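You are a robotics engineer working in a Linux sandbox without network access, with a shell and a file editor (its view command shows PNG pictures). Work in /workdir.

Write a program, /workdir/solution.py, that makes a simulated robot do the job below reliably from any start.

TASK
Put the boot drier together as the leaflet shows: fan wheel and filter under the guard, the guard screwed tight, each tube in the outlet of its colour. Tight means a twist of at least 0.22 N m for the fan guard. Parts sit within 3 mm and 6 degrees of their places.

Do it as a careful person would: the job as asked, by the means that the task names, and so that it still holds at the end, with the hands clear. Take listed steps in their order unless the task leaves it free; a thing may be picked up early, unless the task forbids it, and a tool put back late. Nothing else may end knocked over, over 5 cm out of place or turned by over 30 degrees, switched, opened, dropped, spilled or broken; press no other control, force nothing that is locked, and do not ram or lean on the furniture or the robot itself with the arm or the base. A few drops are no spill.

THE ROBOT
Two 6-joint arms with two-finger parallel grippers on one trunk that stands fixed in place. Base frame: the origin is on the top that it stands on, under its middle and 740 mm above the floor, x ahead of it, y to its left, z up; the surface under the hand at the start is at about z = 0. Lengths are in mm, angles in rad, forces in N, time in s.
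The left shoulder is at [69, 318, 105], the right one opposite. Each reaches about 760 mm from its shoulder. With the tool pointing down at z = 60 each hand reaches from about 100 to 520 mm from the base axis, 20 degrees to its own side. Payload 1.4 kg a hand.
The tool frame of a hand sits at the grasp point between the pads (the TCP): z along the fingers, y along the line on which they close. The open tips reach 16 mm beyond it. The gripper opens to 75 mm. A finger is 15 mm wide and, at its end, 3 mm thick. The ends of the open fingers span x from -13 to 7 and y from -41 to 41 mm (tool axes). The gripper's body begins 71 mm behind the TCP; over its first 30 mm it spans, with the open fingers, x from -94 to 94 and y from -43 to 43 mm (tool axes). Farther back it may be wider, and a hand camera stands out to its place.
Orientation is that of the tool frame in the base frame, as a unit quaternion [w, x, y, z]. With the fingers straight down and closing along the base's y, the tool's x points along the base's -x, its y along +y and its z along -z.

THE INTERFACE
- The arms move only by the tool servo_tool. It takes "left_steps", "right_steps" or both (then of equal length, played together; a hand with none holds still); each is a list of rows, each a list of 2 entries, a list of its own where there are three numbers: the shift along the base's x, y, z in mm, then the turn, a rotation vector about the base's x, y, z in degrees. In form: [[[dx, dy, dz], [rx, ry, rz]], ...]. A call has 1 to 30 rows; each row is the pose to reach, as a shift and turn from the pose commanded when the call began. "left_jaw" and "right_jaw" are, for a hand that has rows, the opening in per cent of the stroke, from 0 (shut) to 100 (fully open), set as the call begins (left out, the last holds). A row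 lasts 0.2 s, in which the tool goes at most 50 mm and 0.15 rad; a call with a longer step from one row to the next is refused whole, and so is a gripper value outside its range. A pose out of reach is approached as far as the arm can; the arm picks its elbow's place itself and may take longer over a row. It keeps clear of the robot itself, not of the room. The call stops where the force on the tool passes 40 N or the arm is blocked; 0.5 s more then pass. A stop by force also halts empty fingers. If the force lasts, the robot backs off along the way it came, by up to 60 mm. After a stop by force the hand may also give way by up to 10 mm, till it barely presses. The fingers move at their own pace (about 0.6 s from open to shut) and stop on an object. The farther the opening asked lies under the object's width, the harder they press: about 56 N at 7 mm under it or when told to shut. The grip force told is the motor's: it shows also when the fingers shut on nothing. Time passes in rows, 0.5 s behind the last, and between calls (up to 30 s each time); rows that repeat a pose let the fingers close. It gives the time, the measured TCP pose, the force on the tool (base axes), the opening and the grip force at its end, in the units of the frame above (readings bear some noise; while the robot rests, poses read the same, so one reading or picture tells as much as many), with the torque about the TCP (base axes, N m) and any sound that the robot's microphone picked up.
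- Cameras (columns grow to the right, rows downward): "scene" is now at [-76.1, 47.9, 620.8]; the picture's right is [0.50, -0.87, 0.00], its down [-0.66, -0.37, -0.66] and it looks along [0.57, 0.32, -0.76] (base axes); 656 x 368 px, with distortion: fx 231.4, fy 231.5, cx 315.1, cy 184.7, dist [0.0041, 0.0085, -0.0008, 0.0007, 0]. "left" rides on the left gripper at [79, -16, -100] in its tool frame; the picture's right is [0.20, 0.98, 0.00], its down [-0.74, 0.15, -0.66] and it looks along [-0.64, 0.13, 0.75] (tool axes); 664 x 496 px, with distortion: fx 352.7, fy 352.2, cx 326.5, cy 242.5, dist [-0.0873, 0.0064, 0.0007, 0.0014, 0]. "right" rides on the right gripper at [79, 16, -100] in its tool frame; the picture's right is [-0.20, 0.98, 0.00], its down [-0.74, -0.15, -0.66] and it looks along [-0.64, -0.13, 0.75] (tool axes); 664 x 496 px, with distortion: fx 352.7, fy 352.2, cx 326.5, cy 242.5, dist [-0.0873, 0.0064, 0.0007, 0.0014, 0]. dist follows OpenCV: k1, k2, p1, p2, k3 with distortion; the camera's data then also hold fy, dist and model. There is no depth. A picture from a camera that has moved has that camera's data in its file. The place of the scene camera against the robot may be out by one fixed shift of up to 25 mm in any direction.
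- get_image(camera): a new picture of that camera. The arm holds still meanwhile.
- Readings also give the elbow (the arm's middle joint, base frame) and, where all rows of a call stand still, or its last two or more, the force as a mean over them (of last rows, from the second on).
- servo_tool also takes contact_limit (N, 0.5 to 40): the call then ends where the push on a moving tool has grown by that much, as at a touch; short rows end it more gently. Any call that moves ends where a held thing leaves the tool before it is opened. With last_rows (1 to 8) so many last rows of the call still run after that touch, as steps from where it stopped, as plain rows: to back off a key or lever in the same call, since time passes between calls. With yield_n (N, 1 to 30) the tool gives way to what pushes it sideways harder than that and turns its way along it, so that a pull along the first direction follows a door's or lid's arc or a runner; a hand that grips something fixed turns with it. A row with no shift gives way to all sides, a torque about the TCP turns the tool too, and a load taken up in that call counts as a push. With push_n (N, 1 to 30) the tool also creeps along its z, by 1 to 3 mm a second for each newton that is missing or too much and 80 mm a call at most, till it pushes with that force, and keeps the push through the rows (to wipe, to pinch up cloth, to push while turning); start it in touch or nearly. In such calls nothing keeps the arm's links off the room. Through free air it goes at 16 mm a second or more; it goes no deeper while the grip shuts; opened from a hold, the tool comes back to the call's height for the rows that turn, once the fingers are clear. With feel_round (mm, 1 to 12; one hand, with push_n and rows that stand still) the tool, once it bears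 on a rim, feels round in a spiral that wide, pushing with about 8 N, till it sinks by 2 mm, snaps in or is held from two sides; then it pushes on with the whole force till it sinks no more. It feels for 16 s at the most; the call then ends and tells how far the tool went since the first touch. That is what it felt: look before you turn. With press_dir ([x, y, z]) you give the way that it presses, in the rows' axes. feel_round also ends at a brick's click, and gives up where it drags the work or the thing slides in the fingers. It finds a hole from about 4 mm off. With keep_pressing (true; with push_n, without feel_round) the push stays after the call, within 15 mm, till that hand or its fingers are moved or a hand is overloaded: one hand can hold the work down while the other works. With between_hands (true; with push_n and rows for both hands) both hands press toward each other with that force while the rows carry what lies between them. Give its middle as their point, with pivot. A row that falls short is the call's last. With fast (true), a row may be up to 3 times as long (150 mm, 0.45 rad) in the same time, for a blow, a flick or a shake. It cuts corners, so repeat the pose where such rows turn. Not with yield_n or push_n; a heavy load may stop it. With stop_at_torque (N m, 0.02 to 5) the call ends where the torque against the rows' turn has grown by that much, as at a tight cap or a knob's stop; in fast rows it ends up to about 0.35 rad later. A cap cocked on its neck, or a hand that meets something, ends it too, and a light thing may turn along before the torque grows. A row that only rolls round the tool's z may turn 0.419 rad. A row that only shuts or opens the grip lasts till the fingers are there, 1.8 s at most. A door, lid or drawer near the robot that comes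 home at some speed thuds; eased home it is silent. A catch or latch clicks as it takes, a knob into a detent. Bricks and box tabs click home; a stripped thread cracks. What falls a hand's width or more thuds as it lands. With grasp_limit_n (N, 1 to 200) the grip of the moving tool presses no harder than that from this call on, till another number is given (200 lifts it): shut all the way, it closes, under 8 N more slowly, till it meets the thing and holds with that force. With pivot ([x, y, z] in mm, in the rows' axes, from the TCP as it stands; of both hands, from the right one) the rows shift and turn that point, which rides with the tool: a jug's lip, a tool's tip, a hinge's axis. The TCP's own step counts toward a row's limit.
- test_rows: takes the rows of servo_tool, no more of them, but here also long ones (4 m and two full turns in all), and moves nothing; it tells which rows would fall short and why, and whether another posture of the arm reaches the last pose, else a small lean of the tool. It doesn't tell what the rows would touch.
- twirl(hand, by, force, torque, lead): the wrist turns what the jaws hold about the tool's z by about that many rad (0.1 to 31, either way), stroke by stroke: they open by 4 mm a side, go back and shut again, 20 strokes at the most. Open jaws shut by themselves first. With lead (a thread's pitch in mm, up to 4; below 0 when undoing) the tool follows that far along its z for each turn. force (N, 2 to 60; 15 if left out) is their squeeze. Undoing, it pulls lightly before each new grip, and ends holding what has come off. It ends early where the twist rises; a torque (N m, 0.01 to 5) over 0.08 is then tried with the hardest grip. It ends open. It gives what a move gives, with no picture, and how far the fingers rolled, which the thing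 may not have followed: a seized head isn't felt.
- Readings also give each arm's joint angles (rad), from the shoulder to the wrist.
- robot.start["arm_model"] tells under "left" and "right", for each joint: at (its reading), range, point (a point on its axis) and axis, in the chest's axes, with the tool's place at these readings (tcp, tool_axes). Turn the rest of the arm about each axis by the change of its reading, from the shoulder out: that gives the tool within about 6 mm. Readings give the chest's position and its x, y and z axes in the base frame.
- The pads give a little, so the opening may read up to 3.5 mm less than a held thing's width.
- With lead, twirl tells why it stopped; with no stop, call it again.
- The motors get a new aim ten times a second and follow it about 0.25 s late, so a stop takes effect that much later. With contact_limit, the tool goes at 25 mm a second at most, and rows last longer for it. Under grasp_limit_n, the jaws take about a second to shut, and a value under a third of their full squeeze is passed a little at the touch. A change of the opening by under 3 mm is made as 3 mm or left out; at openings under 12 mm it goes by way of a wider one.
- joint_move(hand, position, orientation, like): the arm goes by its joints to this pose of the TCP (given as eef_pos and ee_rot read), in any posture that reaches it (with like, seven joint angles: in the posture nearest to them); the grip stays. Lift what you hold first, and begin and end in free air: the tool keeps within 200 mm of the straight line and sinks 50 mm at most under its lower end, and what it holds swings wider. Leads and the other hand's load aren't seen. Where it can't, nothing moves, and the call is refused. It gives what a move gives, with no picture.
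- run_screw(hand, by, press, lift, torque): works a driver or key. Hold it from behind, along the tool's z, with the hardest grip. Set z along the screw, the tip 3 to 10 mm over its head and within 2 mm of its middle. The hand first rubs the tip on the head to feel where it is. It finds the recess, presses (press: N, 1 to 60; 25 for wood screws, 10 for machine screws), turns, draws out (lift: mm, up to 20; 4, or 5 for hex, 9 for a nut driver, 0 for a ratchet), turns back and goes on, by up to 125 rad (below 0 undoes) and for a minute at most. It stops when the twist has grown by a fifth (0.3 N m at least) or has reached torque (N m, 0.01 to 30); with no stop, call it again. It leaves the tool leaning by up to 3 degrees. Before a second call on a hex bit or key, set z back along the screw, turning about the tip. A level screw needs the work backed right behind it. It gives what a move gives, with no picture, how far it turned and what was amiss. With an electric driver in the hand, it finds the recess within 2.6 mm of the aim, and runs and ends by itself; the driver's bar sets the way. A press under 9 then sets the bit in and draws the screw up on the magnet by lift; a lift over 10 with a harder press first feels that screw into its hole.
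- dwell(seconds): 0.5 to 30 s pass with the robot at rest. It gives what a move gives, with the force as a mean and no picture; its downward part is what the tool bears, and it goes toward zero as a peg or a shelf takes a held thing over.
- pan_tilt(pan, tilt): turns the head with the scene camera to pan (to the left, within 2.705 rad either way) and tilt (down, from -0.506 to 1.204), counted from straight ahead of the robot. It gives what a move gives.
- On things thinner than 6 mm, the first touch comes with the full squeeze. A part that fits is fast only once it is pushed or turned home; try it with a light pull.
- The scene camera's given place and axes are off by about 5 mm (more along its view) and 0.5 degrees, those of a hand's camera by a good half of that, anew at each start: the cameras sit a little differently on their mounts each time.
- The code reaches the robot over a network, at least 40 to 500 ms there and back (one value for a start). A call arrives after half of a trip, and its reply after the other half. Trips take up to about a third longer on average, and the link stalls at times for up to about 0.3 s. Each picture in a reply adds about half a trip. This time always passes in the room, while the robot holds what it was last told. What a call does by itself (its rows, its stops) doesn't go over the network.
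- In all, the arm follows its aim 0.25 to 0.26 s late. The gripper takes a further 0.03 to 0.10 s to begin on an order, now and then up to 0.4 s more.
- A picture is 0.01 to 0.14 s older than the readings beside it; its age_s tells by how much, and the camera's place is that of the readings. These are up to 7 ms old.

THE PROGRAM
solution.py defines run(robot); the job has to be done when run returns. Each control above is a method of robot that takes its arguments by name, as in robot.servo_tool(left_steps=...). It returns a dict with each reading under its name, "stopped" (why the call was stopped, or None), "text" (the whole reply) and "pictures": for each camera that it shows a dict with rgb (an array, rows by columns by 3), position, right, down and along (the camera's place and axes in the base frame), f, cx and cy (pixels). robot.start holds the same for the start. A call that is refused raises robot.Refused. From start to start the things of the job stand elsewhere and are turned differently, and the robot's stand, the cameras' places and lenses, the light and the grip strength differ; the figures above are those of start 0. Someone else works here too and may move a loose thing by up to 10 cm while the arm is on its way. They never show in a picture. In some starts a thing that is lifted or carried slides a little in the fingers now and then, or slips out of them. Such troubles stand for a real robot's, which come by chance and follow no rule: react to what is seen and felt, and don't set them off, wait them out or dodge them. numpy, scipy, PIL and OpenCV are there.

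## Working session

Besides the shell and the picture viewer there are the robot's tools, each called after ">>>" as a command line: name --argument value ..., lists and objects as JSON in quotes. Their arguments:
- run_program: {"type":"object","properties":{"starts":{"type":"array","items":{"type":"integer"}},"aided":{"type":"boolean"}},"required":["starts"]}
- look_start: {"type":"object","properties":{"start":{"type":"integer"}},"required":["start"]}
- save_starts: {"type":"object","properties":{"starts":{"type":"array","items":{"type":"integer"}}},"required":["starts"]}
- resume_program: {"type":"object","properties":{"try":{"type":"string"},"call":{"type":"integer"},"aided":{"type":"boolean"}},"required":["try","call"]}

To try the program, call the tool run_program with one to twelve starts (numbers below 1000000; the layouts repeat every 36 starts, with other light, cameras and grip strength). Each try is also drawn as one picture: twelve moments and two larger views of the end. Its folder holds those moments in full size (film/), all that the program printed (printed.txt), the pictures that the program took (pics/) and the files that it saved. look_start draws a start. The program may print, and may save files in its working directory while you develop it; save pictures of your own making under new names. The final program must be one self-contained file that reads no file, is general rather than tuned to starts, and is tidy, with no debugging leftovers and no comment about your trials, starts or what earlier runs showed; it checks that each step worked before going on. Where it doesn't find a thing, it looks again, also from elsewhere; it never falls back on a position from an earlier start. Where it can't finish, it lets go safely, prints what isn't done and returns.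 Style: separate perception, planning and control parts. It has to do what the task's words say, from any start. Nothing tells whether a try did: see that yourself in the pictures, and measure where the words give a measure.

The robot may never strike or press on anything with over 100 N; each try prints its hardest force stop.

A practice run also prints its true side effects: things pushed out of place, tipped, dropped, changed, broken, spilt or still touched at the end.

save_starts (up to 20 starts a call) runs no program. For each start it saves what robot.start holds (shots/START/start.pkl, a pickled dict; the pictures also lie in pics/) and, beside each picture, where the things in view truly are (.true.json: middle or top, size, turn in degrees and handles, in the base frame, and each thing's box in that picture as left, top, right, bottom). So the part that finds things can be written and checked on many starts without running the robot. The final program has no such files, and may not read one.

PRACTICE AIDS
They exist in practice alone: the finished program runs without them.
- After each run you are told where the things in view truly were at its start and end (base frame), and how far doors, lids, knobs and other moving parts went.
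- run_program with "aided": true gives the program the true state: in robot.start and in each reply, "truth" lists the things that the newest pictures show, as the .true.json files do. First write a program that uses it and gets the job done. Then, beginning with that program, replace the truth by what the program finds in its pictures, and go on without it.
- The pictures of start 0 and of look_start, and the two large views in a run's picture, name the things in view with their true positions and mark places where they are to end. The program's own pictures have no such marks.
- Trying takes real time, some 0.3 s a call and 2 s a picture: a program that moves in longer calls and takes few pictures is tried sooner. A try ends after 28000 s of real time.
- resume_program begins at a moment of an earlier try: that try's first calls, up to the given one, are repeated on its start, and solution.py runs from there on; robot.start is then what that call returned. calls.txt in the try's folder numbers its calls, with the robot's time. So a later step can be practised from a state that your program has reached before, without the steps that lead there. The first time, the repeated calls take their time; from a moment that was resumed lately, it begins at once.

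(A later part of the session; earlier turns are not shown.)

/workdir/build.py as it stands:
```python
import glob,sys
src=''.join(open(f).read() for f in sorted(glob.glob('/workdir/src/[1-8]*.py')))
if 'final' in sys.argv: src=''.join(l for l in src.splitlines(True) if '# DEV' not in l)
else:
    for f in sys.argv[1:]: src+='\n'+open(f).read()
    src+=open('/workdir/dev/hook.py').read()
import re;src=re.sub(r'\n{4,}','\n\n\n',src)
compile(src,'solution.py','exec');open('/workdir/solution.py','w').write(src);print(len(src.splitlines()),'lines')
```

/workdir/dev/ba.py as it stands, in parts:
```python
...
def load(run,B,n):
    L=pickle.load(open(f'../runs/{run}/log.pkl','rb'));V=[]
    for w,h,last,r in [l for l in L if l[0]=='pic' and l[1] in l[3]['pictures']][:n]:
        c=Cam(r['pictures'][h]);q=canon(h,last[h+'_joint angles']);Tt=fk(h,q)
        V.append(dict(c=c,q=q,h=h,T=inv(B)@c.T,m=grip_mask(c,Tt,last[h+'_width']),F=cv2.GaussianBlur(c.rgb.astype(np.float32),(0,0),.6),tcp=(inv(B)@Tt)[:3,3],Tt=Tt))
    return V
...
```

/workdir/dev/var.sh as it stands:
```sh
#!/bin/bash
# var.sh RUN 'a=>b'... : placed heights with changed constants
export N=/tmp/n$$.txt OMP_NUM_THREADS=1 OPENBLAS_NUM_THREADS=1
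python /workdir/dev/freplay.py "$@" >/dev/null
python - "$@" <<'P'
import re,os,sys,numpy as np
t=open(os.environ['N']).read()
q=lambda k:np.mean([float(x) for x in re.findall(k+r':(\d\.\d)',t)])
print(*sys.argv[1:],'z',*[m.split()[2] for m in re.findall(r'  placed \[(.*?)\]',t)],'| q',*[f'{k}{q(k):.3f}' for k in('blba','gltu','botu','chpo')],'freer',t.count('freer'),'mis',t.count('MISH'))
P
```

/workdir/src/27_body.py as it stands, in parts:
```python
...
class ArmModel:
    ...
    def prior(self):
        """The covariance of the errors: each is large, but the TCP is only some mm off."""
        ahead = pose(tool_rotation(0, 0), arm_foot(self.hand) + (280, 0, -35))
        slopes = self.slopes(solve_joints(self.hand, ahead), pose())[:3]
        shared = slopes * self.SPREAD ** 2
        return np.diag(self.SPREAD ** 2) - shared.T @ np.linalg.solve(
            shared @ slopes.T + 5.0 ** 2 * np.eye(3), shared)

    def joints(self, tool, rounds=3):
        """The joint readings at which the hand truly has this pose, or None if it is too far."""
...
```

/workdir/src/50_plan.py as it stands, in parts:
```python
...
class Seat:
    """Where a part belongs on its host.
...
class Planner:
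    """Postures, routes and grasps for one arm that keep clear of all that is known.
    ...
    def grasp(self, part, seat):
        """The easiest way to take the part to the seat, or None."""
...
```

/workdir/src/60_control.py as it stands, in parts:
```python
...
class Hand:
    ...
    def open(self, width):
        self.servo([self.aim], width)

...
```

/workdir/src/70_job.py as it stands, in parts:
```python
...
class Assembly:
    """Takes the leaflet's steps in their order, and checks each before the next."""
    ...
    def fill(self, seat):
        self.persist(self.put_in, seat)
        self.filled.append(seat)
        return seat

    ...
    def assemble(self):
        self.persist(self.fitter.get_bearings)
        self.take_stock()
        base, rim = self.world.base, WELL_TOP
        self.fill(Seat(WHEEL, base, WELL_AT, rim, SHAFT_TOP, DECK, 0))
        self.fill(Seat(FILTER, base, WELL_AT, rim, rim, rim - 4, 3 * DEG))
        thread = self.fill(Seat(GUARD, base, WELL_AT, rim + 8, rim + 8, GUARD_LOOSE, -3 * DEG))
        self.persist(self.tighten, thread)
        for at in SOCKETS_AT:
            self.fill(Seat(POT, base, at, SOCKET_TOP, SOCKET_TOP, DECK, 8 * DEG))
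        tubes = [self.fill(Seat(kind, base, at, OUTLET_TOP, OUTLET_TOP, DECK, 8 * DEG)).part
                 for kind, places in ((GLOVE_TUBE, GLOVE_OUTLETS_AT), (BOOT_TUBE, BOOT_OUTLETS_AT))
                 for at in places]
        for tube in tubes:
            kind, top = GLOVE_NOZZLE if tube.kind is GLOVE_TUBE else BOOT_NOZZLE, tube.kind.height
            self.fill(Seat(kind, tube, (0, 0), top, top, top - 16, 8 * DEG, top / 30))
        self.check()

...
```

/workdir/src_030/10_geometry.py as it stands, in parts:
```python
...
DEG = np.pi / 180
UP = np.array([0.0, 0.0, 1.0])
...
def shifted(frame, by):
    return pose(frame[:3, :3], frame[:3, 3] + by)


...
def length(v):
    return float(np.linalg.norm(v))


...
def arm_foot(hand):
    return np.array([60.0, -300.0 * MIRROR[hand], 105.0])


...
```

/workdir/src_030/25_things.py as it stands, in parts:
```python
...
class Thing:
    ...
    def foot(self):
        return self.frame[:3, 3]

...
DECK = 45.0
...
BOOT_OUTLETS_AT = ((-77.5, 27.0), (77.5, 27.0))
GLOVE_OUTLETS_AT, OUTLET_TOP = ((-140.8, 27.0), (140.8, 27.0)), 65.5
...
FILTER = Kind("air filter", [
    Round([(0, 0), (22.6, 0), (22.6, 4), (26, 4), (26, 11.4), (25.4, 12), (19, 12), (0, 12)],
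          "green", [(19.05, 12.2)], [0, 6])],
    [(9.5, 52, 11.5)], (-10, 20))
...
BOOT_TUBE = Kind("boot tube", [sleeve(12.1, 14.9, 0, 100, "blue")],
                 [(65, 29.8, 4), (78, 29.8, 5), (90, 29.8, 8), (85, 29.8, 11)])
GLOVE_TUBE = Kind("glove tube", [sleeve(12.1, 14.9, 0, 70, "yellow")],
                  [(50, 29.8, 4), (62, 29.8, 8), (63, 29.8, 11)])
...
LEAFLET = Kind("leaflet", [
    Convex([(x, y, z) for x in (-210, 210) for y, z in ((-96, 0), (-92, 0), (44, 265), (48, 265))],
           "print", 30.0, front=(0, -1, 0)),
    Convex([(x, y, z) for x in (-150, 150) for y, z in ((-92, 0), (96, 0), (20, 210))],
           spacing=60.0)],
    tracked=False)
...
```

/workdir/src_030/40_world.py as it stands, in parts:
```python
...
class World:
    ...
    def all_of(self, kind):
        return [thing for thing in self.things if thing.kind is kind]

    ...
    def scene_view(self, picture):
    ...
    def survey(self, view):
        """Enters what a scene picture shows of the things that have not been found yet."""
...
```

```bash
cd /workdir; time (for V in 65.5 64.8 64.0; do for R in 029_start1009 029_start1012; do dev/var.sh $R "27.0)), 65.5=>27.0)), $V" "[(inner, high)] if colour else=>[(inner, high)] if colour and not low else" | cut -d'>' -f2- | sed 's/\[(inner.*else z/ z/' & done; wait; done)
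```

```text
27.0)), 65.5  z -0.7 0.7 1.2 1.3 1.1 1.6 2. 1.5 2.1 0.1 0.8 0. -0.9 | q blba1.932 gltu1.662 botu1.695 chpo1.743 freer 0 mis 0
27.0)), 65.5  z -0.7 0.4 1.2 0.4 1.3 1.3 1.6 1.5 1.4 1. -0.2 0.6 0.6 | q blba1.898 gltu1.677 botu1.700 chpo1.665 freer 1 mis 0
27.0)), 64.8  z -0.9 0.4 0.9 1.1 0.9 1.2 1.8 1.2 1.7 0.3 0.8 0.1 | q blba2.015 gltu1.675 botu1.666 chpo1.727 freer 3 mis 2
27.0)), 64.8  z -1. 0.2 0.9 0.5 1.3 0.9 1.2 1.2 1.1 0.9 -0.1 0.5 0.5 | q blba2.007 gltu1.671 botu1.696 chpo1.656 freer 0 mis 0
27.0)), 64.0  z -1.1 0.2 0.6 0.8 0.7 0.9 1.5 0.9 1.4 0.4 0.9 0.1 -0.8 | q blba2.025 gltu1.669 botu1.683 chpo1.730 freer 0 mis 0
27.0)), 64.0  z -1.2 -0.1 0.7 0. 0.9 0.7 0.9 0.9 0.6 1. -0.1 0.6 0.6 | q blba2.024 gltu1.668 botu1.693 chpo1.662 freer 0 mis 0
real	2m11.585s
user	4m8.149s
sys	0m5.254s
```

```bash
cd /workdir; export OMP_NUM_THREADS=1; (N=/tmp/na.txt python dev/freplay.py 029_start1009 "27.0)), 65.5=>27.0)), 64.8" "[(inner, high)] if colour else=>[(inner, high)] if colour and not low else" | tail -3) & (N=/tmp/nb.txt python dev/freplay.py 029_start1009 "27.0)), 65.5=>27.0)), 62.3" | tail -3); wait; tail -32 /tmp/na.txt | cut -c1-260; echo ======; tail -22 /tmp/nb.txt | cut -c1-260
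```

```text
diverged /workdir/runs/029_start1009/pics/420_left.png
calls 407 mishaps {'glove nozzle is not where it was': 1}
diverged /workdir/runs/029_start1009/pics/471_left.png
calls 460 mishaps {'arm finds no free way': 1, 'boot nozzle is not where it was': 1}
    held True [-0.4  0.2 -1. ] [-0.1 -0.2  0.2]
    freer False 0 0
    cam [0. 0. 0.] [0. 0. 0.] bono:0.2
!! MISHAP the arm finds no free way
PIC 434 off [ 0.6  0.1 -1.6] q [-0.07  0.31  1.21  1.02  0.01  0.07]
    slack 1 [0.88, 0.86]
    slack 4 [0.87, 0.86]
    slack 10 [0.88, 0.86]
    held True [-0.1 -0.1  0.1] [ 0.  -0.  -0.1]
    cam [ 0.2 -0.1  0.4] [ 0.   0.2 -0. ] blba:1.9 botu:1.8[-1.1  1.5  0. ] glno:1.7[-1.2  1.6 -0.1]
  entry 8.00 [ 0.8 -0.  -0.5] 0
  sw 0
  pr 0 
PIC 443 off [-0.2  1.6 -0.6] q [-0.09  0.33  1.09  1.25 -0.    0.04]
    cam [ 0.3 -0.3  0.8] [0.2 0.2 0. ] blba:2.0 chpo:1.7 botu:1.8 glno:1.7 bono:1.6
  placed [-0.3 -0.3  0.1] 0.79 
== boot nozzle cost 0.12 tilt 20.00 h 49.64
PIC 446 off [49.9 50.  -0.6] q [-0.93  0.1   1.82  0.82  0.02  0.08]
    cam [-1.  -0.7  1.6] [-0.2  0.3  0.2] blba:2.1 bono:0.1
!! MISHAP the boot nozzle is not where it was
PIC 450 off [ 84.6   8.5 -62.4] q [-0.93  0.17  1.89  0.68  0.03  0.09]
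    freer False 0 0
    cam [0. 0. 0.] [0. 0. 0.] bono:0.1
PIC 456 off [ 73.8  25.6 -48.7] q [-0.93  0.16  1.83  0.76  0.04  0.09]
    freer False 0 0
    cam [0. 0. 0.] [0. 0. 0.] bono:0.1
PIC 459 off [206.4 199.4  75.6] q [-0.41  0.06  1.48  1.08 -0.05 -0.08]
    cam [ 0.3 -0.3  0.3] [0.3 0.2 0. ] blba:2.1 fagu:1.7 chpo:1.5[-1.8  1.6  0. ] botu:1.7[-1.3  1.8  0. ] botu:1.6 glno:1.7[-1.4  2.2 -0.2] bono:1.7[-1.4  1.9  0. ]
PIC 468 off [152.  199.4 114.9] q [-0.42  0.23  1.17  1.45 -0.    0.01]
    cam [ 0.2  0.2 -0.1] [0.2 0.1 0.3] blba:2.0 fagu:1.6 chpo:1.7 botu:1.7 botu:1.0 glno:1.8 glno:1.7 bono:1.7
PIC 471 off [ 193.9  369.5 -244.3] q [ 0.05 -0.15  2.22  0.24 -0.02  0.03]
cpu 38.96
======
    held True [ 0.   0.1 -0. ] [-0.1  0.   0. ]
    cam [ 0.3 -0.6 -0.5] [-0.1 -0.1  0.1] gltu:1.7 botu:1.5
  entry 8.00 [ 0.8  0.  -0.6] 0
  sw 0
  pr 0 
PIC 391 off [ 3.2  1.3 -2.8] q [ 0.01  0.5   0.97  1.2  -0.01  0.03]
    cam [-0.1  0.1 -0.1] [ 0.2 -0.  -0. ] blba:1.9 botu:1.8 glno:1.8[-0.2 -1.8  0.4]
  placed [ 0.3 -0.   0.4] 0.46 
== glove nozzle cost 0.34 tilt 20.00 h 42.58
PIC 394 off [48.7 49.4 -1.1] q [-0.98 -0.19  2.12  0.82  0.01  0.04]
    cam [ 0.1 -0.5  0.5] [ 0.1  0.  -0.5] blba:1.8 glno:0.2[-1.2 -1.  -0. ] bono:1.6[-1.2 -1.2 -0. ] gltu:1.7
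!! MISHAP the glove nozzle is not where it was
PIC 398 off [ 81.7   6.5 -77.1] q [-0.97 -0.11  2.21  0.65  0.01  0.04]
    cam [ 0.1  0.2 -0.5] [-0.1 -0.1  0. ] blba:1.5[ 1.9 -0.4  0. ] glno:0.1 bono:1.4 gltu:1.7
PIC 404 off [ 64.2  40.2 -35.8] q [-0.97 -0.13  2.14  0.75  0.02  0.05]
    cam [ 0.3 -0.  -0.5] [-0.1 -0.  -0. ] blba:1.8 glno:0.2 bono:0.6 gltu:1.7
PIC 407 off [206.7  93.6  54.9] q [-0.58  0.3   1.3   1.34  0.02  0.07]
    cam [ 0.7 -0.6 -0.1] [ 0.  -0.1 -0.2] blba:2.0 fagu:1.5 chpo:1.7 gltu:1.5 botu:1.7[-1.1  1.3  0. ] botu:1.7
PIC 416 off [159.8  90.6  84.9] q [-0.59  0.11  1.42  1.31  0.01  0.02]
    cam [0.1 0.5 0.3] [0.1 0.  0.2] blba:2.1 fagu:1.6 chpo:1.8 gltu:1.1 botu:1.6 botu:1.7
PIC 420 off [ -12.4   15.9 -251.6] q [-1.07  0.12  1.82  0.75  0.19  0.43]
cpu 37.99
```

```bash
cd /workdir; sed -i 's/27.0)), 65.5/27.0)), 64.0/' src/25_things.py; python - <<'E'
p='/workdir/src/70_job.py';s=open(p).read()
a='''        tubes = [self.fill(Seat(kind, base, at, OUTLET_TOP, OUTLET_TOP, DECK, 8 * DEG)).part
'''
b='''        tubes = [self.fill(Seat(kind, base, at, OUTLET_TOP + 1, OUTLET_TOP, DECK, 8 * DEG)).part
'''
assert a in s;open(p,'w').write(s.replace(a,b))
E
python build.py; cat dev/plan_t.py; cd dev; export OMP_NUM_THREADS=1; time ( (python plan_t.py "range(18)" 1 > /tmp/p1.txt 2>&1 &  python plan_t.py "range(18,36)" 1 > /tmp/p2.txt 2>&1; wait) ); cat /tmp/p1.txt /tmp/p2.txt | cut -c1-250
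```

```text
2574 lines
from lib import *
class R: pass
def note(*a): pass
import lib;lib.note=note
for s in eval(sys.argv[1]):
    t0=time.time();r=R();r.start=pickle.load(open(f'../shots/{s}/start.pkl','rb'))
    A=Assembly(r);w=A.world;w.arms[A.fitter.hand.name].errors=np.random.default_rng(s+int(sys.argv[2])).multivariate_normal(np.zeros(30),A.fitter.hand.arm.prior());w.survey(w.scene_view(r.start['pictures']['scene']))
    tr=[t for f in glob.glob(f'../shots/{s}/pics/*.true.json') for t in json.load(open(f))['things']]
    g=[t for t in tr if t['name']=='air filter'][0];sh=np.r_[g['centre'][:2]-w.all_of(FILTER)[0].foot[:2],0]
    for t in w.things:
        t.frame=shifted(t.frame,sh)
        if t.kind is not LEAFLET: w.seen_closely.add(t)
    lf=[(w.all_of(LEAFLET)[0].foot[:2]-t['centre'][:2]).round() for t in tr if t['name']=='leaflet'][:1]
    h=min(HANDS,key=lambda h:length(w.base.foot-arm_foot(h)));P=Planner(w,h);base=w.base
    seats=[Seat(WHEEL, base, WELL_AT, WELL_TOP,SHAFT_TOP, DECK,0),Seat(FILTER, base, WELL_AT, WELL_TOP,WELL_TOP, WELL_TOP - 4,3*DEG),Seat(GUARD, base, WELL_AT, WELL_TOP + 8,WELL_TOP + 8, WELL_TOP - 4,-3*DEG)]+[Seat(POT, base, at, SOCKET_TOP,SOCKET_TOP, DECK,8*DEG) for at in SOCKETS_AT]+[Seat(GLOVE_TUBE, base, at, OUTLET_TOP,OUTLET_TOP, DECK,8*DEG) for at in GLOVE_OUTLETS_AT]+[Seat(BOOT_TUBE, base, at, OUTLET_TOP,OUTLET_TOP, DECK,8*DEG) for at in BOOT_OUTLETS_AT]
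    out=[]
    for seat in seats:
        ps=[p for p in w.all_of(seat.kind) if p not in w.family(base)]
        if not ps: out.append('?');continue
        gs=[g for g in (P.grasp(p,seat) for p in ps) if g]
        if not gs: out.append(seat.kind.name+' NONE');p=ps[0]
        else:
            g=min(gs,key=lambda g:g.cost);p=g.part;pre=P.posture_near(backed_off(g.tool,40))
            w.things.remove(p);e=P.entry(seat,Load(p,inverse(g.in_part),g.width));w.things.append(p)
            flag=('' if pre is not None and P.clearance(pre,opening_for(g.width))>0 else '!')+('E' if e is None else 'c' if e.cant!=seat.cant else '')
            if g.cost>3 or flag: out.append(f"{seat.kind.name[:7]}:{np.arctan2(g.in_part[2,0]*-1,-g.in_part[2,2])/DEG:.0f}/{g.cost:.1f}"+flag)
        v0=P.viewpoint(p.middle,220,0,15*DEG,20)
        p.frame,p.carrier=seat.frame(seat.home),seat.host
        if v0 is None: out.append('V0'+seat.kind.name)
        if P.viewpoint(p.middle,185,0,5*DEG,12) is None: out.append('V1'+seat.kind.name)
        if seat.kind in(GLOVE_TUBE,BOOT_TUBE): seats.append(Seat(GLOVE_NOZZLE if seat.kind is GLOVE_TUBE else BOOT_NOZZLE,p,(0,0),seat.kind.height,seat.kind.height,seat.kind.height-16,8*DEG,3))
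    print(s,h[0],f'{time.time()-t0:.0f}s',*lf,' '.join(out))
0 l 14s 
1 l 15s [  2. -18.] 
2 l 15s 
3 l 14s [-0. -9.] 
4 r 9s ? ? ? ?
5 l 15s [ -5. -16.] 
6 r 6s [-2.  7.] ? ? ? ? ?
7 r 9s ? ? ? ?
8 l 5s [-16. -12.] ? ? ? ? ?
9 l 14s [-10. -15.] 
10 l 5s [  4. -16.] ? ? ? ? ?
11 l 14s [ -2. -15.] 
12 r 12s [4. 3.] 
13 l 15s [ -8. -12.] glove tube NONE boot tube NONE
14 l 13s [ -1. -10.] 
15 l 13s [  2. -12.] 
16 l 17s [-24. -19.] 
17 l 14s [-6. -4.] 
18 l 4s [-21. -13.] ? ? ? ? ? ?
19 l 14s [-4. -6.] 
20 l 5s [-14.  -5.] ? ? ? ? ?
21 r 5s [  75. -142.] ? ? ? ? ?
22 l 19s [-4. -7.] 
23 l 6s [-23. -10.] ? ? ? ? ?
24 l 7s [-11.  -8.] ? ? ? ?
25 r 7s [ 3. 17.] ? ? ? ? ?
26 l 15s 
27 r 12s [2. 4.] 
28 l 14s 
29 l 4s [-3. -8.] ? ? ? ? ?
30 r 11s [ 7. 10.] 
31 l 13s 
32 r 11s [-6. 11.] 
33 l 13s [-14. -14.] 
34 r 21s [-89.  48.] V1glove nozzle
35 l 12s 
real	3m37.601s
user	6m46.503s
sys	0m3.484s
```

```bash
cd /workdir/dev; cat lib.py; cat ../src/27_body.py; cat ../src/10_geometry.py | sed -n 60,162p; ls ../runs | tr '\n' ' ' | cut -c1-3000
```

```text
import glob,pickle,json,time,sys
exec(compile(''.join(open(f).read() for f in sorted(glob.glob('/workdir/src/[1-8]*.py'))),'sol','exec'))
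from scipy.optimize import least_squares
np.set_printoptions(suppress=True,linewidth=170,precision=2)
def show(view,pixels,box=None,S=440,turn=True,gamma=.7):
    if box is None:
        lo,hi=pixels.min(0),pixels.max(0);c=(lo+hi)/2;h=(hi-lo).max()/2+12
    else: c,h=np.array(box[:2]),box[2]
    k=S/(2*h);M=np.array([[k,0,S/2-k*c[0]],[0,k,S/2-k*c[1]]])
    im=cv2.warpAffine(view.rgb,M,(S,S),flags=cv2.INTER_CUBIC);im=(255*(im/255.)**gamma).astype(np.uint8)
    for u in pixels@M[:,:2].T+M[:,2]: cv2.circle(im,tuple(np.round(u*8).astype(int).tolist()),8,(255,0,255),-1,cv2.LINE_AA,3)
    return im[::-1,::-1].copy() if turn else im
def sheet(ims,cols,f='/workdir/pics/a.png'):
    ims=list(ims)
    while len(ims)%cols: ims.append(ims[0]*0)
    cv2.imwrite(f,np.vstack([np.hstack(ims[i:i+cols]) for i in range(0,len(ims),cols)])[...,::-1])
FINGERTIP = [(6.2, 0, 14.8), (6.2, 2.7, 14.8), (-6.3, 0, 14.8), (-6.3, 3, 14.8),
             (6.2, 1.2, -18), (6.2, 8.8, -18), (-35, 1.3, -18), (-35, 13.2, -18)]
FINGER_ROOT = [*FINGERTIP[4:], (7, 6, -73), (7, 21, -73), (7, 19, -56), (-94, 6, -73),
               (-94, 38, -73), (-94, 38, -58), (-72, 3, -50), (-72, 29, -50)]
SIDES = (-1, 1)
FINGERTIPS = [Convex(np.array(FINGERTIP) * [1, side, 1], spacing=5.0) for side in SIDES]
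FINGER_ROOTS = [Convex(np.array(FINGER_ROOT) * [1, side, 1]) for side in SIDES]
PALM = Convex(box_corners((-96, 7), (-52, 52), (-101, -71)), spacing=14.0)
WRIST = Convex([(-44, 0, z) + 30 * out for z in (-205, -101)
                for out in compass(np.arange(8) * np.pi / 4)], spacing=20.0)
STALK = Convex(box_corners((-15, 80), (-22, 22), (-130, -116)), spacing=20.0)
CAMERA_RADIUS, CAMERA_BEHIND_LENS = 21.0, 25.0
CAMERA_BODY = Convex(unit(box_corners(SIDES, SIDES, SIDES, 0.6)) * CAMERA_RADIUS
                     - UP * CAMERA_BEHIND_LENS, spacing=20.0)
LINKS = [Convex(box_corners(*spans, 12), spacing=30.0) for spans in (
    ((-42, 55), (-45, 45), (-105, 35)), ((-36, 36), (-45, 45), (-30, 300)),
    ((-92, 32), (-45, 45), (-32, 277)), ((-34, 65), (-36, 36), (-30, 105)))]
PLATES = {hand: Convex(box_corners((-36, 36), (-100, 100), (-105, -95)) + arm_foot(hand),
                       spacing=100.0) for hand in HANDS}
MOUNTINGS = [Convex(box_corners((-100, 5), (-50, 50), (-20, 70), 20), spacing=100.0),
             Convex(box_corners((-120, -30), (-30, 30), (0, 450)), spacing=100.0), *PLATES.values()]


def finger_pieces(solids, tool, width):
    return [(solid, tool @ pose(at=(0, side * width / 2, 0))) for solid, side in zip(solids, SIDES)]


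def gripper_pieces(tool, width):
    return ([(PALM, tool)] + finger_pieces(FINGERTIPS, tool, width)
            + finger_pieces(FINGER_ROOTS, tool, width))


def hand_pieces(tool, width, mount):
    return gripper_pieces(tool, width) + [(WRIST, tool), (STALK, tool), (CAMERA_BODY, tool @ mount)]


def link_pieces(hand, q):
    return list(zip(LINKS, link_frames(hand, q)))


class ArmModel:
    """Where a hand truly is at given joint readings.

    Its errors: joint offsets, sag under gravity, the seats of the gripper and of the arm's
    foot, and what is left over near the posture of the last picture.
    """

    MASSES = np.array([0, 1.47, 0.98, 0.47, 0.4, 0.75])
    MASS_CENTRES = np.array([(0, 0, 0, 1), (0, 0, 130, 1), (-54, 0, 120, 1), (0, 0, 55, 1),
                             (0, 0, 10, 1), (0, 0, 80, 1)], float)
    LEFTOVER = slice(24, 30)
    SPREAD = np.concatenate([
        np.array([1, 1, 1, 3.5, 3, 3]) * DEG, np.array([0, 0.12, 0.2, 0.7, 0.7, 0]) * DEG,
        np.repeat([1.5, 0.4 * DEG], 3), np.repeat([25.0, 1.5 * DEG], 3),
        np.repeat([0.9, 0.25 * DEG], 3)])

    def __init__(self, hand, told_mount):
        self.hand, self.told_mount, self.mount = hand, told_mount, told_mount
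        self.errors = np.zeros(len(self.SPREAD))
        self.last_posture = np.zeros(6)

    def nudge(self, step):
        self.errors += step

    @property
    def offsets(self):
        return self.errors[:6]

    def _gravity_torques(self, q):
        frames = np.array(link_frames(self.hand, q)[:6])
        moments = np.einsum("kij,kj->ki", frames, self.MASS_CENTRES)[:, :2] * self.MASSES[:, None]
        beyond = np.triu(np.ones((6, 6)))
        lever = beyond @ moments - (beyond @ self.MASSES)[:, None] * frames[:, :2, 3]
        axes = frames[range(6), :2, JOINT_AXES]
        return 9.81e-3 * (lever[:, 0] * axes[:, 1] - lever[:, 1] * axes[:, 0])

    def tool(self, q, errors=None):
        errors = self.errors if errors is None else errors
        offsets, sag, seat, foot, leftover = errors.reshape(5, 6)
        tool = forward(self.hand, q + offsets + sag * self._gravity_torques(q))
        tool = shifted(tool @ pose(rot_of(seat[3:]), seat[:3]), -arm_foot(self.hand))
        return nudged(pose(rot_of(foot[3:]), arm_foot(self.hand) + foot[:3]) @ tool, leftover)

    def camera(self, q):
        return self.tool(q) @ self.mount

    def slopes(self, q, frame):
        """How a frame that rides on the tool moves with each error."""
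        origin = self.tool(q) @ frame
        return np.column_stack([difference(self.tool(q, self.errors + step) @ frame, origin)
                                for step in 1e-4 * np.eye(len(self.errors))]) / 1e-4

    def prior(self):
        """The covariance of the errors: each is large, but the TCP is only some mm off."""
        ahead = pose(tool_rotation(0, 0), arm_foot(self.hand) + (280, 0, -35))
        slopes = self.slopes(solve_joints(self.hand, ahead), pose())[:3]
        shared = slopes * self.SPREAD ** 2
        return np.diag(self.SPREAD ** 2) - shared.T @ np.linalg.solve(
            shared @ slopes.T + 5.0 ** 2 * np.eye(3), shared)

    def joints(self, tool, rounds=3):
        """The joint readings at which the hand truly has this pose, or None if it is too far."""
        q = solve_joints(self.hand, shifted(tool, -15 * unit(tool[:3, 3] - arm_foot(self.hand))))
        for _ in range(rounds):
            if q is not None:
                q = solve_joints(self.hand, forward(self.hand, q) @ inverse(self.tool(q)) @ tool)
        return q




def inverse(frame):
    return pose(frame[:3, :3].T, -frame[:3, :3].T @ frame[:3, 3])


def apply(frame, points):
    return np.asarray(points, float) @ frame[:3, :3].T + frame[:3, 3]


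def local(frame, points):
    return (np.asarray(points, float) - frame[:3, 3]) @ frame[:3, :3]


def shifted(frame, by):
    return pose(frame[:3, :3], frame[:3, 3] + by)


def nudged(frame, step):
    """The frame after a small shift and a turn about its own origin."""
    return pose(rot_of(step[3:]) @ frame[:3, :3], frame[:3, 3] + step[:3])


def difference(frame, origin):
    """The step that nudges origin into frame."""
    return np.r_[frame[:3, 3] - origin[:3, 3], rotvec(frame[:3, :3] @ origin[:3, :3].T)]


def unit(v):
    return v / np.maximum(np.linalg.norm(v, axis=-1, keepdims=True), 1e-9)


def level(v):
    """The vector without its vertical part."""
    return v * (1, 1, 0)


def length(v):
    return float(np.linalg.norm(v))


def turn_between(a, b):
    """The least rotation that takes direction a to direction b."""
    axis = np.cross(a, b)
    return rot_of(unit(axis) * np.arctan2(length(axis), a @ b))


def lean(frame):
    """The angle between a frame's z axis and the vertical."""
    return float(np.arccos(np.clip(frame[2, 2], -1, 1)))


def lying(frame):
    return abs(frame[2, 2]) < 0.9


def tool_rotation(heading, tilt):
    """Fingers closing level, pointing down and tipped by tilt toward the heading."""
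    return rot_z(heading) @ rot_y(np.pi - tilt)


def arm_foot(hand):
    return np.array([60.0, -300.0 * MIRROR[hand], 105.0])


def bearing(hand, point):
    way = point[:2] - arm_foot(hand)[:2]
    return float(np.arctan2(way[1], way[0]))


def link_frames(hand, q):
    """The frames of the six links and of the tool."""
    frames = [pose(rot_z(q[0]), arm_foot(hand))]
    for rot, at in ((rot_y(q[1]), (20, 0, 0)), (rot_y(q[2]), (0, 0, 264)),
                    (rot_y(q[3]), (-60, 0, 245)), (rot_x(q[4]), (0, 0, 74)),
                    (rot_z(q[5]), (0, 0, 0)), (None, WRIST_TO_TCP)):
        frames.append(frames[-1] @ pose(rot, at))
    return frames


def forward(hand, q):
    return link_frames(hand, q)[-1]


def solve_joints(hand, tool):
    """The joint angles for a tool pose regardless of their limits, or None if it is too far."""
    wrist = apply(tool, -WRIST_TO_TCP) - arm_foot(hand)
    swing = np.arctan2(wrist[1], wrist[0])
    m = rot_z(-swing) @ tool[:3, :3]
    pitch = (np.arctan2(m[0, 2], m[2, 2]) + 1.2) % (2 * np.pi) - 1.2
    out = np.hypot(wrist[0], wrist[1]) - 20 - 74 * np.sin(pitch)
    up = wrist[2] - 74 * np.cos(pitch)
    upper, fore = 264.0, np.hypot(60, 245)
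    cosine = (out * out + up * up - upper * upper - fore * fore) / (2 * upper * fore)
    if not -1 < cosine < 1.1:
        return None
    bend = np.arccos(min(cosine, 1))
    shoulder = np.arctan2(out, up) - np.arctan2(fore * np.sin(bend), upper + fore * np.cos(bend))
    elbow = bend + np.arctan2(60, 245)
    return np.array([swing, shoulder, elbow, pitch - shoulder - elbow,
                     np.arcsin(np.clip(-m[1, 2], -1, 1)), np.arctan2(m[1, 0], m[1, 1])])


002_start1 004_start4 005_start4 006_start21 007_start0 008_start0 009_start0 009_start1 010_start0 011_start0 012_start0 013_start0 014_start0 015_start0 016_start0 017_start0 018_start0 018_start13 018_start18 018_start22 018_start27 018_start4 019_start0 019_start13 019_start18 019_start22 019_start27 019_start7 020_start13 020_start21 020_start25 020_start34 020_start4 020_start8 021_start42 021_start43 021_start44 021_start46 021_start47 021_start49 021_start58 021_start60 021_start62 021_start66 021_start68 021_start70 022_start49 023_start121 023_start36 023_start37 023_start38 023_start39 023_start43 023_start48 023_start57 023_start61 023_start63 023_start70 023_start85 024_start100 024_start157 024_start77 024_start81 024_start86 024_start87 024_start88 024_start89 024_start90 024_start91 024_start92 024_start95 025_start101 025_start103 025_start105 025_start107 025_start76 025_start97 026_start101 026_start103 026_start105 026_start107 026_start110 026_start112 026_start119 026_start97 027_start105 027_start107 027_start133 027_start137 027_start139 027_start97 028_start103 028_start105 028_start108 028_start109 028_start114 028_start116 028_start123 028_start133 029_start1008 029_start1009 029_start1010 029_start1011 029_start1012 029_start1013 029_start1014 029_start1015 029_start1016 029_start1017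 029_start1018 029_start1019 030_start1020 030_start1021 030_start1022 030_start1023 030_start1024 030_start1025 030_start1026 030_start1027 030_start1028 030_start1029 030_start1030 030_start1031 031_start1021 032_start1021 033_start1021 033_start103 033_start121 033_start85 
```

```bash
cd /workdir/dev; cat > plan13.py <<'E'
from lib import *
class R: pass
def note(*a): pass
import lib;lib.note=note
s=int(sys.argv[1])
for seed in eval(sys.argv[2]):
    r=R();r.start=pickle.load(open(f'../shots/{s}/start.pkl','rb'))
    A=Assembly(r);w=A.world;arm=w.arms[A.fitter.hand.name]
    if seed: arm.errors=np.random.default_rng(s+seed).multivariate_normal(np.zeros(30),A.fitter.hand.arm.prior())
    w.survey(w.scene_view(r.start['pictures']['scene']))
    tr=[t for f in glob.glob(f'../shots/{s}/pics/*.true.json') for t in json.load(open(f))['things']]
    g=[t for t in tr if t['name']=='air filter'][0];sh=np.r_[g['centre'][:2]-w.all_of(FILTER)[0].foot[:2],0]
    for t in w.things:
        t.frame=shifted(t.frame,sh)
        if t.kind is not LEAFLET: w.seen_closely.add(t)
    h=A.fitter.hand.name;P=Planner(w,h);base=w.base;P.LEAST_ELBOW=0.4
    out=[]
    for kind,at in((GLOVE_TUBE,GLOVE_OUTLETS_AT[0]),(BOOT_TUBE,BOOT_OUTLETS_AT[0])):
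        for p in sorted(w.all_of(kind),key=lambda p:length(p.foot-arm_foot(h))):
            g=P.grasp(p,Seat(kind,base,at,65,64,45,8*DEG))
            out.append(f"{length((p.foot-arm_foot(h))[:2]):.0f}:"+(f"{np.arctan2(g.in_part[2,0]*-1,-g.in_part[2,2])/DEG:.0f}/{g.cost:.1f}/q{arm.joints(g.tool)[2]:.2f},{arm.joints(shifted(g.tool,24*UP))[2]:.2f}" if g else 'NONE'))
            w.things.remove(p)
    print(seed,(arm.errors[:6]/DEG).round(1),*out)
E
export OMP_NUM_THREADS=1; python plan13.py 13 "range(6)"; grep -h "== .*tube" ../runs/033_start{121,85}/printed.txt ../runs/033_start121/*.txt | head; ls ../runs/033_start121 ../runs/023_start121
```

```text
0 [0. 0. 0. 0. 0. 0.] 661:55/1.0/q0.93,0.83 729:70/2.9/q0.78,0.70 685:65/1.0/q0.92,0.85 751:80/3.3/q0.73,0.66
1 [ 0.8 -2.1 -0.8 -0.3  6.6 -4.5] 661:60/1.7/q1.02,0.92 729:NONE 685:70/1.4/q0.94,0.85 751:80/7.1/q0.61,0.46
2 [-0.3  0.3 -0.9  3.1  4.9  5.2] 661:50/0.6/q1.00,0.92 729:65/1.4/q0.87,0.80 685:60/0.8/q1.01,0.94 751:75/1.7/q0.89,0.83
3 [-0.7 -0.2 -0.4  1.5 -0.9 -1.9] 661:55/1.0/q1.04,0.96 729:70/2.2/q0.89,0.83 685:65/1.0/q1.03,0.97 751:80/2.4/q0.85,0.80
4 [-0.9 -2.4 -0.2 -4.5 -6.1  1.5] 661:60/1.8/q0.96,0.87 729:NONE 685:75/1.7/q1.02,0.95 751:NONE
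5 [-1.7 -0.1 -0.  -1.3  2.4  8.2] 661:55/1.0/q1.01,0.93 729:70/2.3/q0.88,0.82 685:65/0.9/q1.01,0.95 751:80/2.5/q0.83,0.78
../runs/023_start121:
calls.txt
errors.pkl
film
film.png
log.pkl
notes.txt
pics
printed.txt
solution.py

../runs/033_start121:
calls.txt
errors.pkl
film
film.png
log.pkl
notes.txt
pics
printed.txt
solution.py
```

```bash
cd /workdir/dev; cat far.py; cat hook.py; cat n.sh sum.sh; python - <<'E'
import pickle,glob,numpy as np
np.set_printoptions(suppress=True,linewidth=170,precision=1)
for f in sorted(glob.glob('../runs/*/errors.pkl')):
    st=int(f.split('start')[-1].split('/')[0])
    if st%36 in(13,34,25):
        e=pickle.load(open(f,'rb'))
        print(f,type(e), str(e)[:0])
        try:
            x=e if isinstance(e,np.ndarray) else [a for a in (e.values() if isinstance(e,dict) else e) if isinstance(a,np.ndarray) and a.shape==(30,)][0]
            print(st%36,np.degrees(x[:6]),x[18:21])
        except Exception as ex: print(ex)
E
```

```text
from lib import *
class R: pass
import lib;lib.note=lambda *a:None
KS={k.name:k for k in (BOOT_TUBE,GLOVE_TUBE,BOOT_NOZZLE,GLOVE_NOZZLE)}
rows=[]
for s in range(36):
    tr=[t for f in glob.glob(f'../shots/{s}/pics/*.true.json') for t in json.load(open(f))['things']]
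    for d in glob.glob('../runs/02[0-9]_start*/log.pkl'):
        if int(d.split('start')[1].split('/')[0])%36==s: tr+=[t for _,_,r in pickle.load(open(d,'rb'))[:14] for t in r.get('truth',[])]
    T={t['name']:t for t in tr};h='right' if s in(4,6,7,12,25,27,30,32,21,34) else 'left'
    for nm,k in(('tube board',TUBE_BOARD),('nozzle holder',NOZZLE_HOLDER)):
        if nm in T:
            f=pose(rot_z(T[nm]['yaw']*DEG),T[nm]['centre'][:2]+[0]);rows.append((max(length((apply(f,at)-arm_foot(h))[:2]) for _,at in RACKED[k]),s,h,k,f))
        else: print('no',nm,s,end='; ')
rows.sort(key=lambda r:-r[0]);print([(r[1],round(r[0])) for r in rows[:30]])
for dist,s,h,k,f in [r for r in rows if r[3] is TUBE_BOARD][:4]+[r for r in rows if r[3] is NOZZLE_HOLDER][:3]:
    r=R();r.start=pickle.load(open(f'../shots/{s}/start.pkl','rb'));A=Assembly(r);w=A.world;P=Planner(w,h);out=[]
    base=Thing(BASE,Pattern(BASE).search(A.fitter.first_view,turned(pose()),np.zeros(2),900)[0][1])
    for seed in range(9):
        w.arms[h].errors=[pickle.load(open(e,'rb'))[1] for e in sorted(glob.glob('../runs/*/errors.pkl'))][seed]
        rack=Thing(k,f);ps=[Thing(i,f@pose(at=at),rack) for i,at in RACKED[k]];w.things=[base,rack]+ps;w.seen_closely=set(w.things);o=''
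        for p in sorted(ps,key=lambda p:(p.kind.name[0]=='b',length(p.foot-arm_foot(h)))):
            at=(GLOVE_OUTLETS_AT if p.kind.name[0]=='g' else BOOT_OUTLETS_AT)[0];z=DECK if k is TUBE_BOARD else DECK+(54 if p.kind.name[0]=='g' else 84)
            g=P.grasp(p,Seat(p.kind,base,at,z+20,z+20,z,8*DEG));w.things.remove(p);o+='X' if g is None else str(min(9,int(10*w.arms[h].joints(g.tool)[2])))
        out.append(o)
    print(s,k.name,round(dist),*out)


# ---------------------------------------------------------------- development hook
import pickle as _pickle, traceback as _tb, time as _time
np.set_printoptions(suppress=True, linewidth=200, precision=1)
_NOTES = []
def note(*a):
    _NOTES.append(" ".join(f"{x:.2f}" if isinstance(x, float) else str(x) for x in a))
def _short(t): return "".join(w[:2] for w in t.kind.name.split())
class _Rec:
    def __init__(s, robot): s._r = robot; s.start = robot.start; s.Refused = robot.Refused; s.log = [("start", {}, s._strip(robot.start))]
    def _strip(s, r):
        r = dict(r); r["pictures"] = {c: {k: v for k, v in p.items() if k != "rgb"} for c, p in (r.get("pictures") or {}).items()}; return r
    def __getattr__(s, name):
        def call(**kw):
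            try: r = getattr(s._r, name)(**kw)
            except s.Refused as e:
                s.log.append((name, kw, {"refused": str(e)})); note(len(s.log) - 1, name, "REFUSED", e); raise
            s.log.append((name, kw, s._strip(r))); n = len(s.log) - 1
            if name == "get_image": note(n, "pic", kw["camera"]); return r
            if name in ("test_rows", "dwell"): return r
            h = kw.get("hand") or ("left" if "left_steps" in kw else "right")
            rows = kw.get(h + "_steps")
            known = ("t:", "stops so far", "chest", "head pan", "left joints allow", "right joints allow") + tuple(a + b for a in ("left_", "right_") for b in ("eef", "ee_", "contact", "mean f", "torque", "width", "grip_f", "joint", "elbow"))
            extra = " / ".join(l for l in r["text"].split("\n") if l.strip() and not l.startswith(known))
            note(n, name[:5], f"{len(rows)}r {np.array(rows[-1][0])}" if rows else "", {k: (round(v, 2) if isinstance(v, float) else v) for k, v in kw.items() if k not in (h + "_steps", "hand", "press_dir")} or "",
                 "t", r.get("t"), "p", r.get(h + "_eef_pos"), "F", r.get(h + "_contact_force"), "Tz", (r.get(h + "_torque") or [0, 0, 0])[2], "w", r.get(h + "_width"), "g", r.get(h + "_grip_force"), extra[:400])
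            return r
        return call
_observe, _measure, _survey = World.observe, World.measure_load, World.survey
_SHOTS = []
def _o(s, view, hand, *a, **k):
    seen = _observe(s, view, hand, *a, **k)
    if seen is None: return None
    f = view.fit
    note("    cam", f.steps[0, :3], f.steps[0, 3:] / DEG, " ".join(f"{_short(t)}:{f.certainty(t):.1f}" + (f"{f.steps[1 + i, :3]}" if length(f.steps[1 + i, :3]) > 1.5 else "") for i, t in enumerate(f.things)))
    if _KEEP:
        held = s.load.thing.pieces(s.arms[hand].tool(s.postures[hand]) @ s.load.in_tool) if s.load else []
        _SHOTS.append((len(_REC.log) - 1, view, [p for t in s.things for p in t.pieces()] + held))
    return seen
def _m(s, view, hand, *a, **k):
    before = s.load.in_tool; ok = _measure(s, view, hand, *a, **k); d = difference(s.load.in_tool, before)
    note("    held", ok, d[:3], d[3:] / DEG); return ok
def _s(s, view):
    _survey(s, view); note("    unfound", [k.name for k in s.unfound()])
World.observe, World.measure_load, World.survey = _o, _m, _s
def _true(job, seat):
    T = [t for t in _REC.log[-1][2].get("truth", []) if t["name"] == seat.kind.name]
    if not T: return ""
    want = apply(seat.frame(seat.home), UP * seat.kind.height / 2)
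    t = min(T, key=lambda t: length(t["centre"] - want))
    return f"T{np.array(t['centre'] - want)} {t['tilt']}"
def _errors(job):
    T = {(t["name"], tuple(t["centre"])): t for _, _, r in _REC.log for t in r.get("truth", [])}.values()
    out, shift = [], None
    for th in job.world.things:
        c = [t for t in T if t["name"] == th.kind.name]
        if c and not th.carrier:
            t = min(c, key=lambda t: length(t["centre"][:2] - th.foot[:2])); e = th.foot[:2] - t["centre"][:2]
            if shift is None: shift = e; out.append(f"shift{e}")
            a = (np.arctan2(th.frame[1, 0], th.frame[0, 0]) / DEG - t["yaw"] + 180) % 360 - 180
            if length(e - shift) > 5 or th.kind.radius > 50: out.append(f"{_short(th)}{(e - shift).round()}" + (f"{a:.0f}" if th.kind.radius > 50 else ""))
    return " ".join(out)
_init = Mishap.__init__
def _mi(s, *a): _init(s, *a); note("!! MISHAP", *a)
Mishap.__init__ = _mi
_ainit = Assembly.__init__
def _asi(s, r):
    global _JOB
    _JOB = s; _ainit(s, r)
Assembly.__init__ = _asi
_run, _KEEP, _REC = run, False, None
def run(robot):
    global _REC
    _REC = _Rec(robot); t0 = _time.process_time()
    try: _run(_REC)
    except Exception: note(_tb.format_exc()); print(_tb.format_exc().splitlines()[-1][-100:])
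    finally:
        note("cpu", _time.process_time() - t0)
        print("calls", len(_REC.log), "mishaps", dict(__import__("collections").Counter(n[14:60] for n in _NOTES if n.startswith("!!"))))
        if not _KEEP:
            _pickle.dump((_JOB.fitter.hand.name, _JOB.fitter.hand.arm.errors), open("errors.pkl", "wb"))
            _pickle.dump(_REC.log, open("log.pkl", "wb")); open("notes.txt", "w").write("\n".join(_NOTES) + "\n")
#!/bin/bash
# n.sh RUN from to
awk -v a=$2 -v b=$3 '/^[0-9]+ /{n=$1} n>=a&&n<=b' /workdir/runs/$1/notes.txt | sed "s/grasp_limit_n/gl/;s/left_//;s/right_//" | cut -c1-${W:-200}
#!/bin/bash
# sum.sh RUN starts... : one line per part that had anything odd (ALL=1: all)
r=$1;shift
for s in "$@"; do echo "#### $s"; grep -E "^(==|  [a-zA-Z]|!!|cpu|    unfound \['|    freer|    held False|[A-Za-z]*Error|[0-9]+ pic)" /workdir/runs/${r}_start$s/notes.txt | grep -v "entry\|range" | cut -c1-170 | tr -s ' ' | sed 's/\[ /[/g;s/ T\[[^ ]* [^ ]* \([^]]*\)\]/ T\1/' | awk '/^[0-9]+ pic/{n=$1;next} /^==/{printf "\n@%s",n} /^!!|freer|held F/{printf "@%s",n} {printf "%s;",$0}' | if [ -z "$ALL" ]; then grep -E "bearings|!!|STIR|freer|held F|wound|Error|recheck|UNCH"; else cat; fi; done
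../runs/023_start121/errors.pkl <class 'tuple'> 
13 [-0.6  0.  -0.2  7.9 -1.4  1.1] [29.6  2.5 -8.2]
../runs/023_start61/errors.pkl <class 'tuple'> 
25 [-0.2 -0.   0.4 -2.7 -0.7 -1.7] [-6.4  3.7  2.6]
../runs/023_start70/errors.pkl <class 'tuple'> 
34 [-0.3  0.9 -0.6 -1.6 -2.1  0.5] [-7.  -0.5 -0. ]
../runs/023_start85/errors.pkl <class 'tuple'> 
13 [-0.1  0.2 -0.5  7.9 -1.6  1.3] [32.3 -3.4 -9.5]
../runs/024_start157/errors.pkl <class 'tuple'> 
13 [-0.1 -0.1 -0.3  7.9 -1.7  1.3] [32.  -3.5 -8.4]
../runs/025_start97/errors.pkl <class 'tuple'> 
25 [ 0.1  0.   0.1 -2.5 -0.6 -1.6] [-8.  -2.9  2.8]
../runs/026_start97/errors.pkl <class 'tuple'> 
25 [ 0.1 -0.6  0.6 -2.6 -0.6 -1.6] [-6.7 -3.   0.6]
../runs/027_start133/errors.pkl <class 'tuple'> 
25 [-0.  -0.1  0.3 -2.7 -0.4 -1.4] [-9.4 -0.6  1.1]
../runs/027_start97/errors.pkl <class 'tuple'> 
25 [ 0.1 -0.2  0.3 -2.8 -0.6 -1.6] [-7.  -2.5  3.7]
../runs/028_start133/errors.pkl <class 'tuple'> 
25 [-0.  -0.6  0.8 -2.7 -0.5 -1.6] [-7.9 -0.5  1.6]
../runs/031_start1021/errors.pkl <class 'tuple'> 
13 [-0.1 -0.4 -0.1  7.7 -1.7  0.8] [30.5 -3.1 -7.4]
../runs/033_start1021/errors.pkl <class 'tuple'> 
13 [0. 0. 0. 0. 0. 0.] [0. 0. 0.]
../runs/033_start121/errors.pkl <class 'tuple'> 
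13 [0. 0. 0. 0. 0. 0.] [0. 0. 0.]
../runs/033_start85/errors.pkl <class 'tuple'> 
13 [0. 0. 0. 0. 0. 0.] [0. 0. 0.]
```

```bash
cd /workdir; for f in runs/02[3-9]_start*/notes.txt runs/031*/notes.txt; do s=${f#*start}; s=${s%/*}; grep "^== " $f | awk -v s=$s -v f=$f '{for(i=1;i<=NF;i++) if($i=="cost" && $(i+1)>1.6) o=o" "substr($2,1,2) substr($3,1,2)":"$(i+1)"/"int($(i+3))} END{if(o) print s%36, substr(f,6,3), s, o}'; done | sort -n; sed -n 45,80p src/40_world.py
```

```text
2 026 110  chpo:3.36/50 gltu:2.70/100 gltu:1.72/55
6 028 114  fawh:2.67/30
6 029 1014  bono:1.84/60
8 028 116  fawh:1.76/25
8 029 1016  botu:2.07/75
11 026 119  fawh:1.81/25
13 023 121  botu:1.72/75
13 031 1021  gltu:2.22/70 botu:1.66/75
18 024 90  glno:2.11/20
25 025 97  glno:2.54/90 glno:2.91/80 glno:3.24/90 glno:3.33/90 glno:3.38/75
25 026 97  fagu:3.59/150
25 027 97  bono:3.04/60
29 025 101  fagu:3.62/150
29 026 101  fagu:2.81/0 chpo:1.78/20 gltu:1.83/55 gltu:2.78/50
31 026 103  chpo:2.08/15
33 026 105  aifi:3.21/130 aifi:3.68/120 aifi:3.72/120 aifi:3.82/120 aifi:3.95/120 aifi:4.07/120
34 023 70  gltu:3.15/40 botu:1.67/45
35 025 107  fawh:1.81/25 chpo:1.61/25 chpo:3.17/120 chpo:2.86/55 gltu:3.60/90 gltu:1.89/80 glno:3.48/70 glno:3.48/70
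35 026 107  fawh:1.84/25 chpo:2.98/35 chpo:2.71/130 gltu:2.85/85 gltu:1.85/50
35 027 107  chpo:1.82/30

    def __init__(self, arms, postures):
        self.arms, self.postures = arms, postures
        self.things, self.load = [], None
        self.seen_closely, self.missed, self.lost = set(), set(), set()
        self.head, self.belief = HeadError(), Belief()
        for item in (self.head, *arms.values()):
            self.belief.enter(item, item.prior())

    def all_of(self, kind):
        return [thing for thing in self.things if thing.kind is kind]

    @property
    def base(self):
        return self.all_of(BASE)[0]

    def unfound(self):
        return [kind for k, kind in enumerate(self.WANTED)
                if len(self.all_of(kind)) <= self.WANTED[:k].count(kind)]

    def family(self, thing):
        """The thing and all that it carries."""
        return [thing] + [member for other in self.things if other.carrier is thing
                          for member in self.family(other)]

    def pieces(self, ignoring=()):
        return [piece for thing in self.things if thing not in ignoring for piece in thing.pieces()]

    def doubt(self, thing):
        """The margin to keep from a thing for not knowing its place well."""
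        if thing in self.seen_closely:
            return 0.0
        return 10.0 if self.seen_closely else 25.0

    def arm_pieces(self, hand, width=75.0):
        arm, q = self.arms[hand], self.postures[hand]
```

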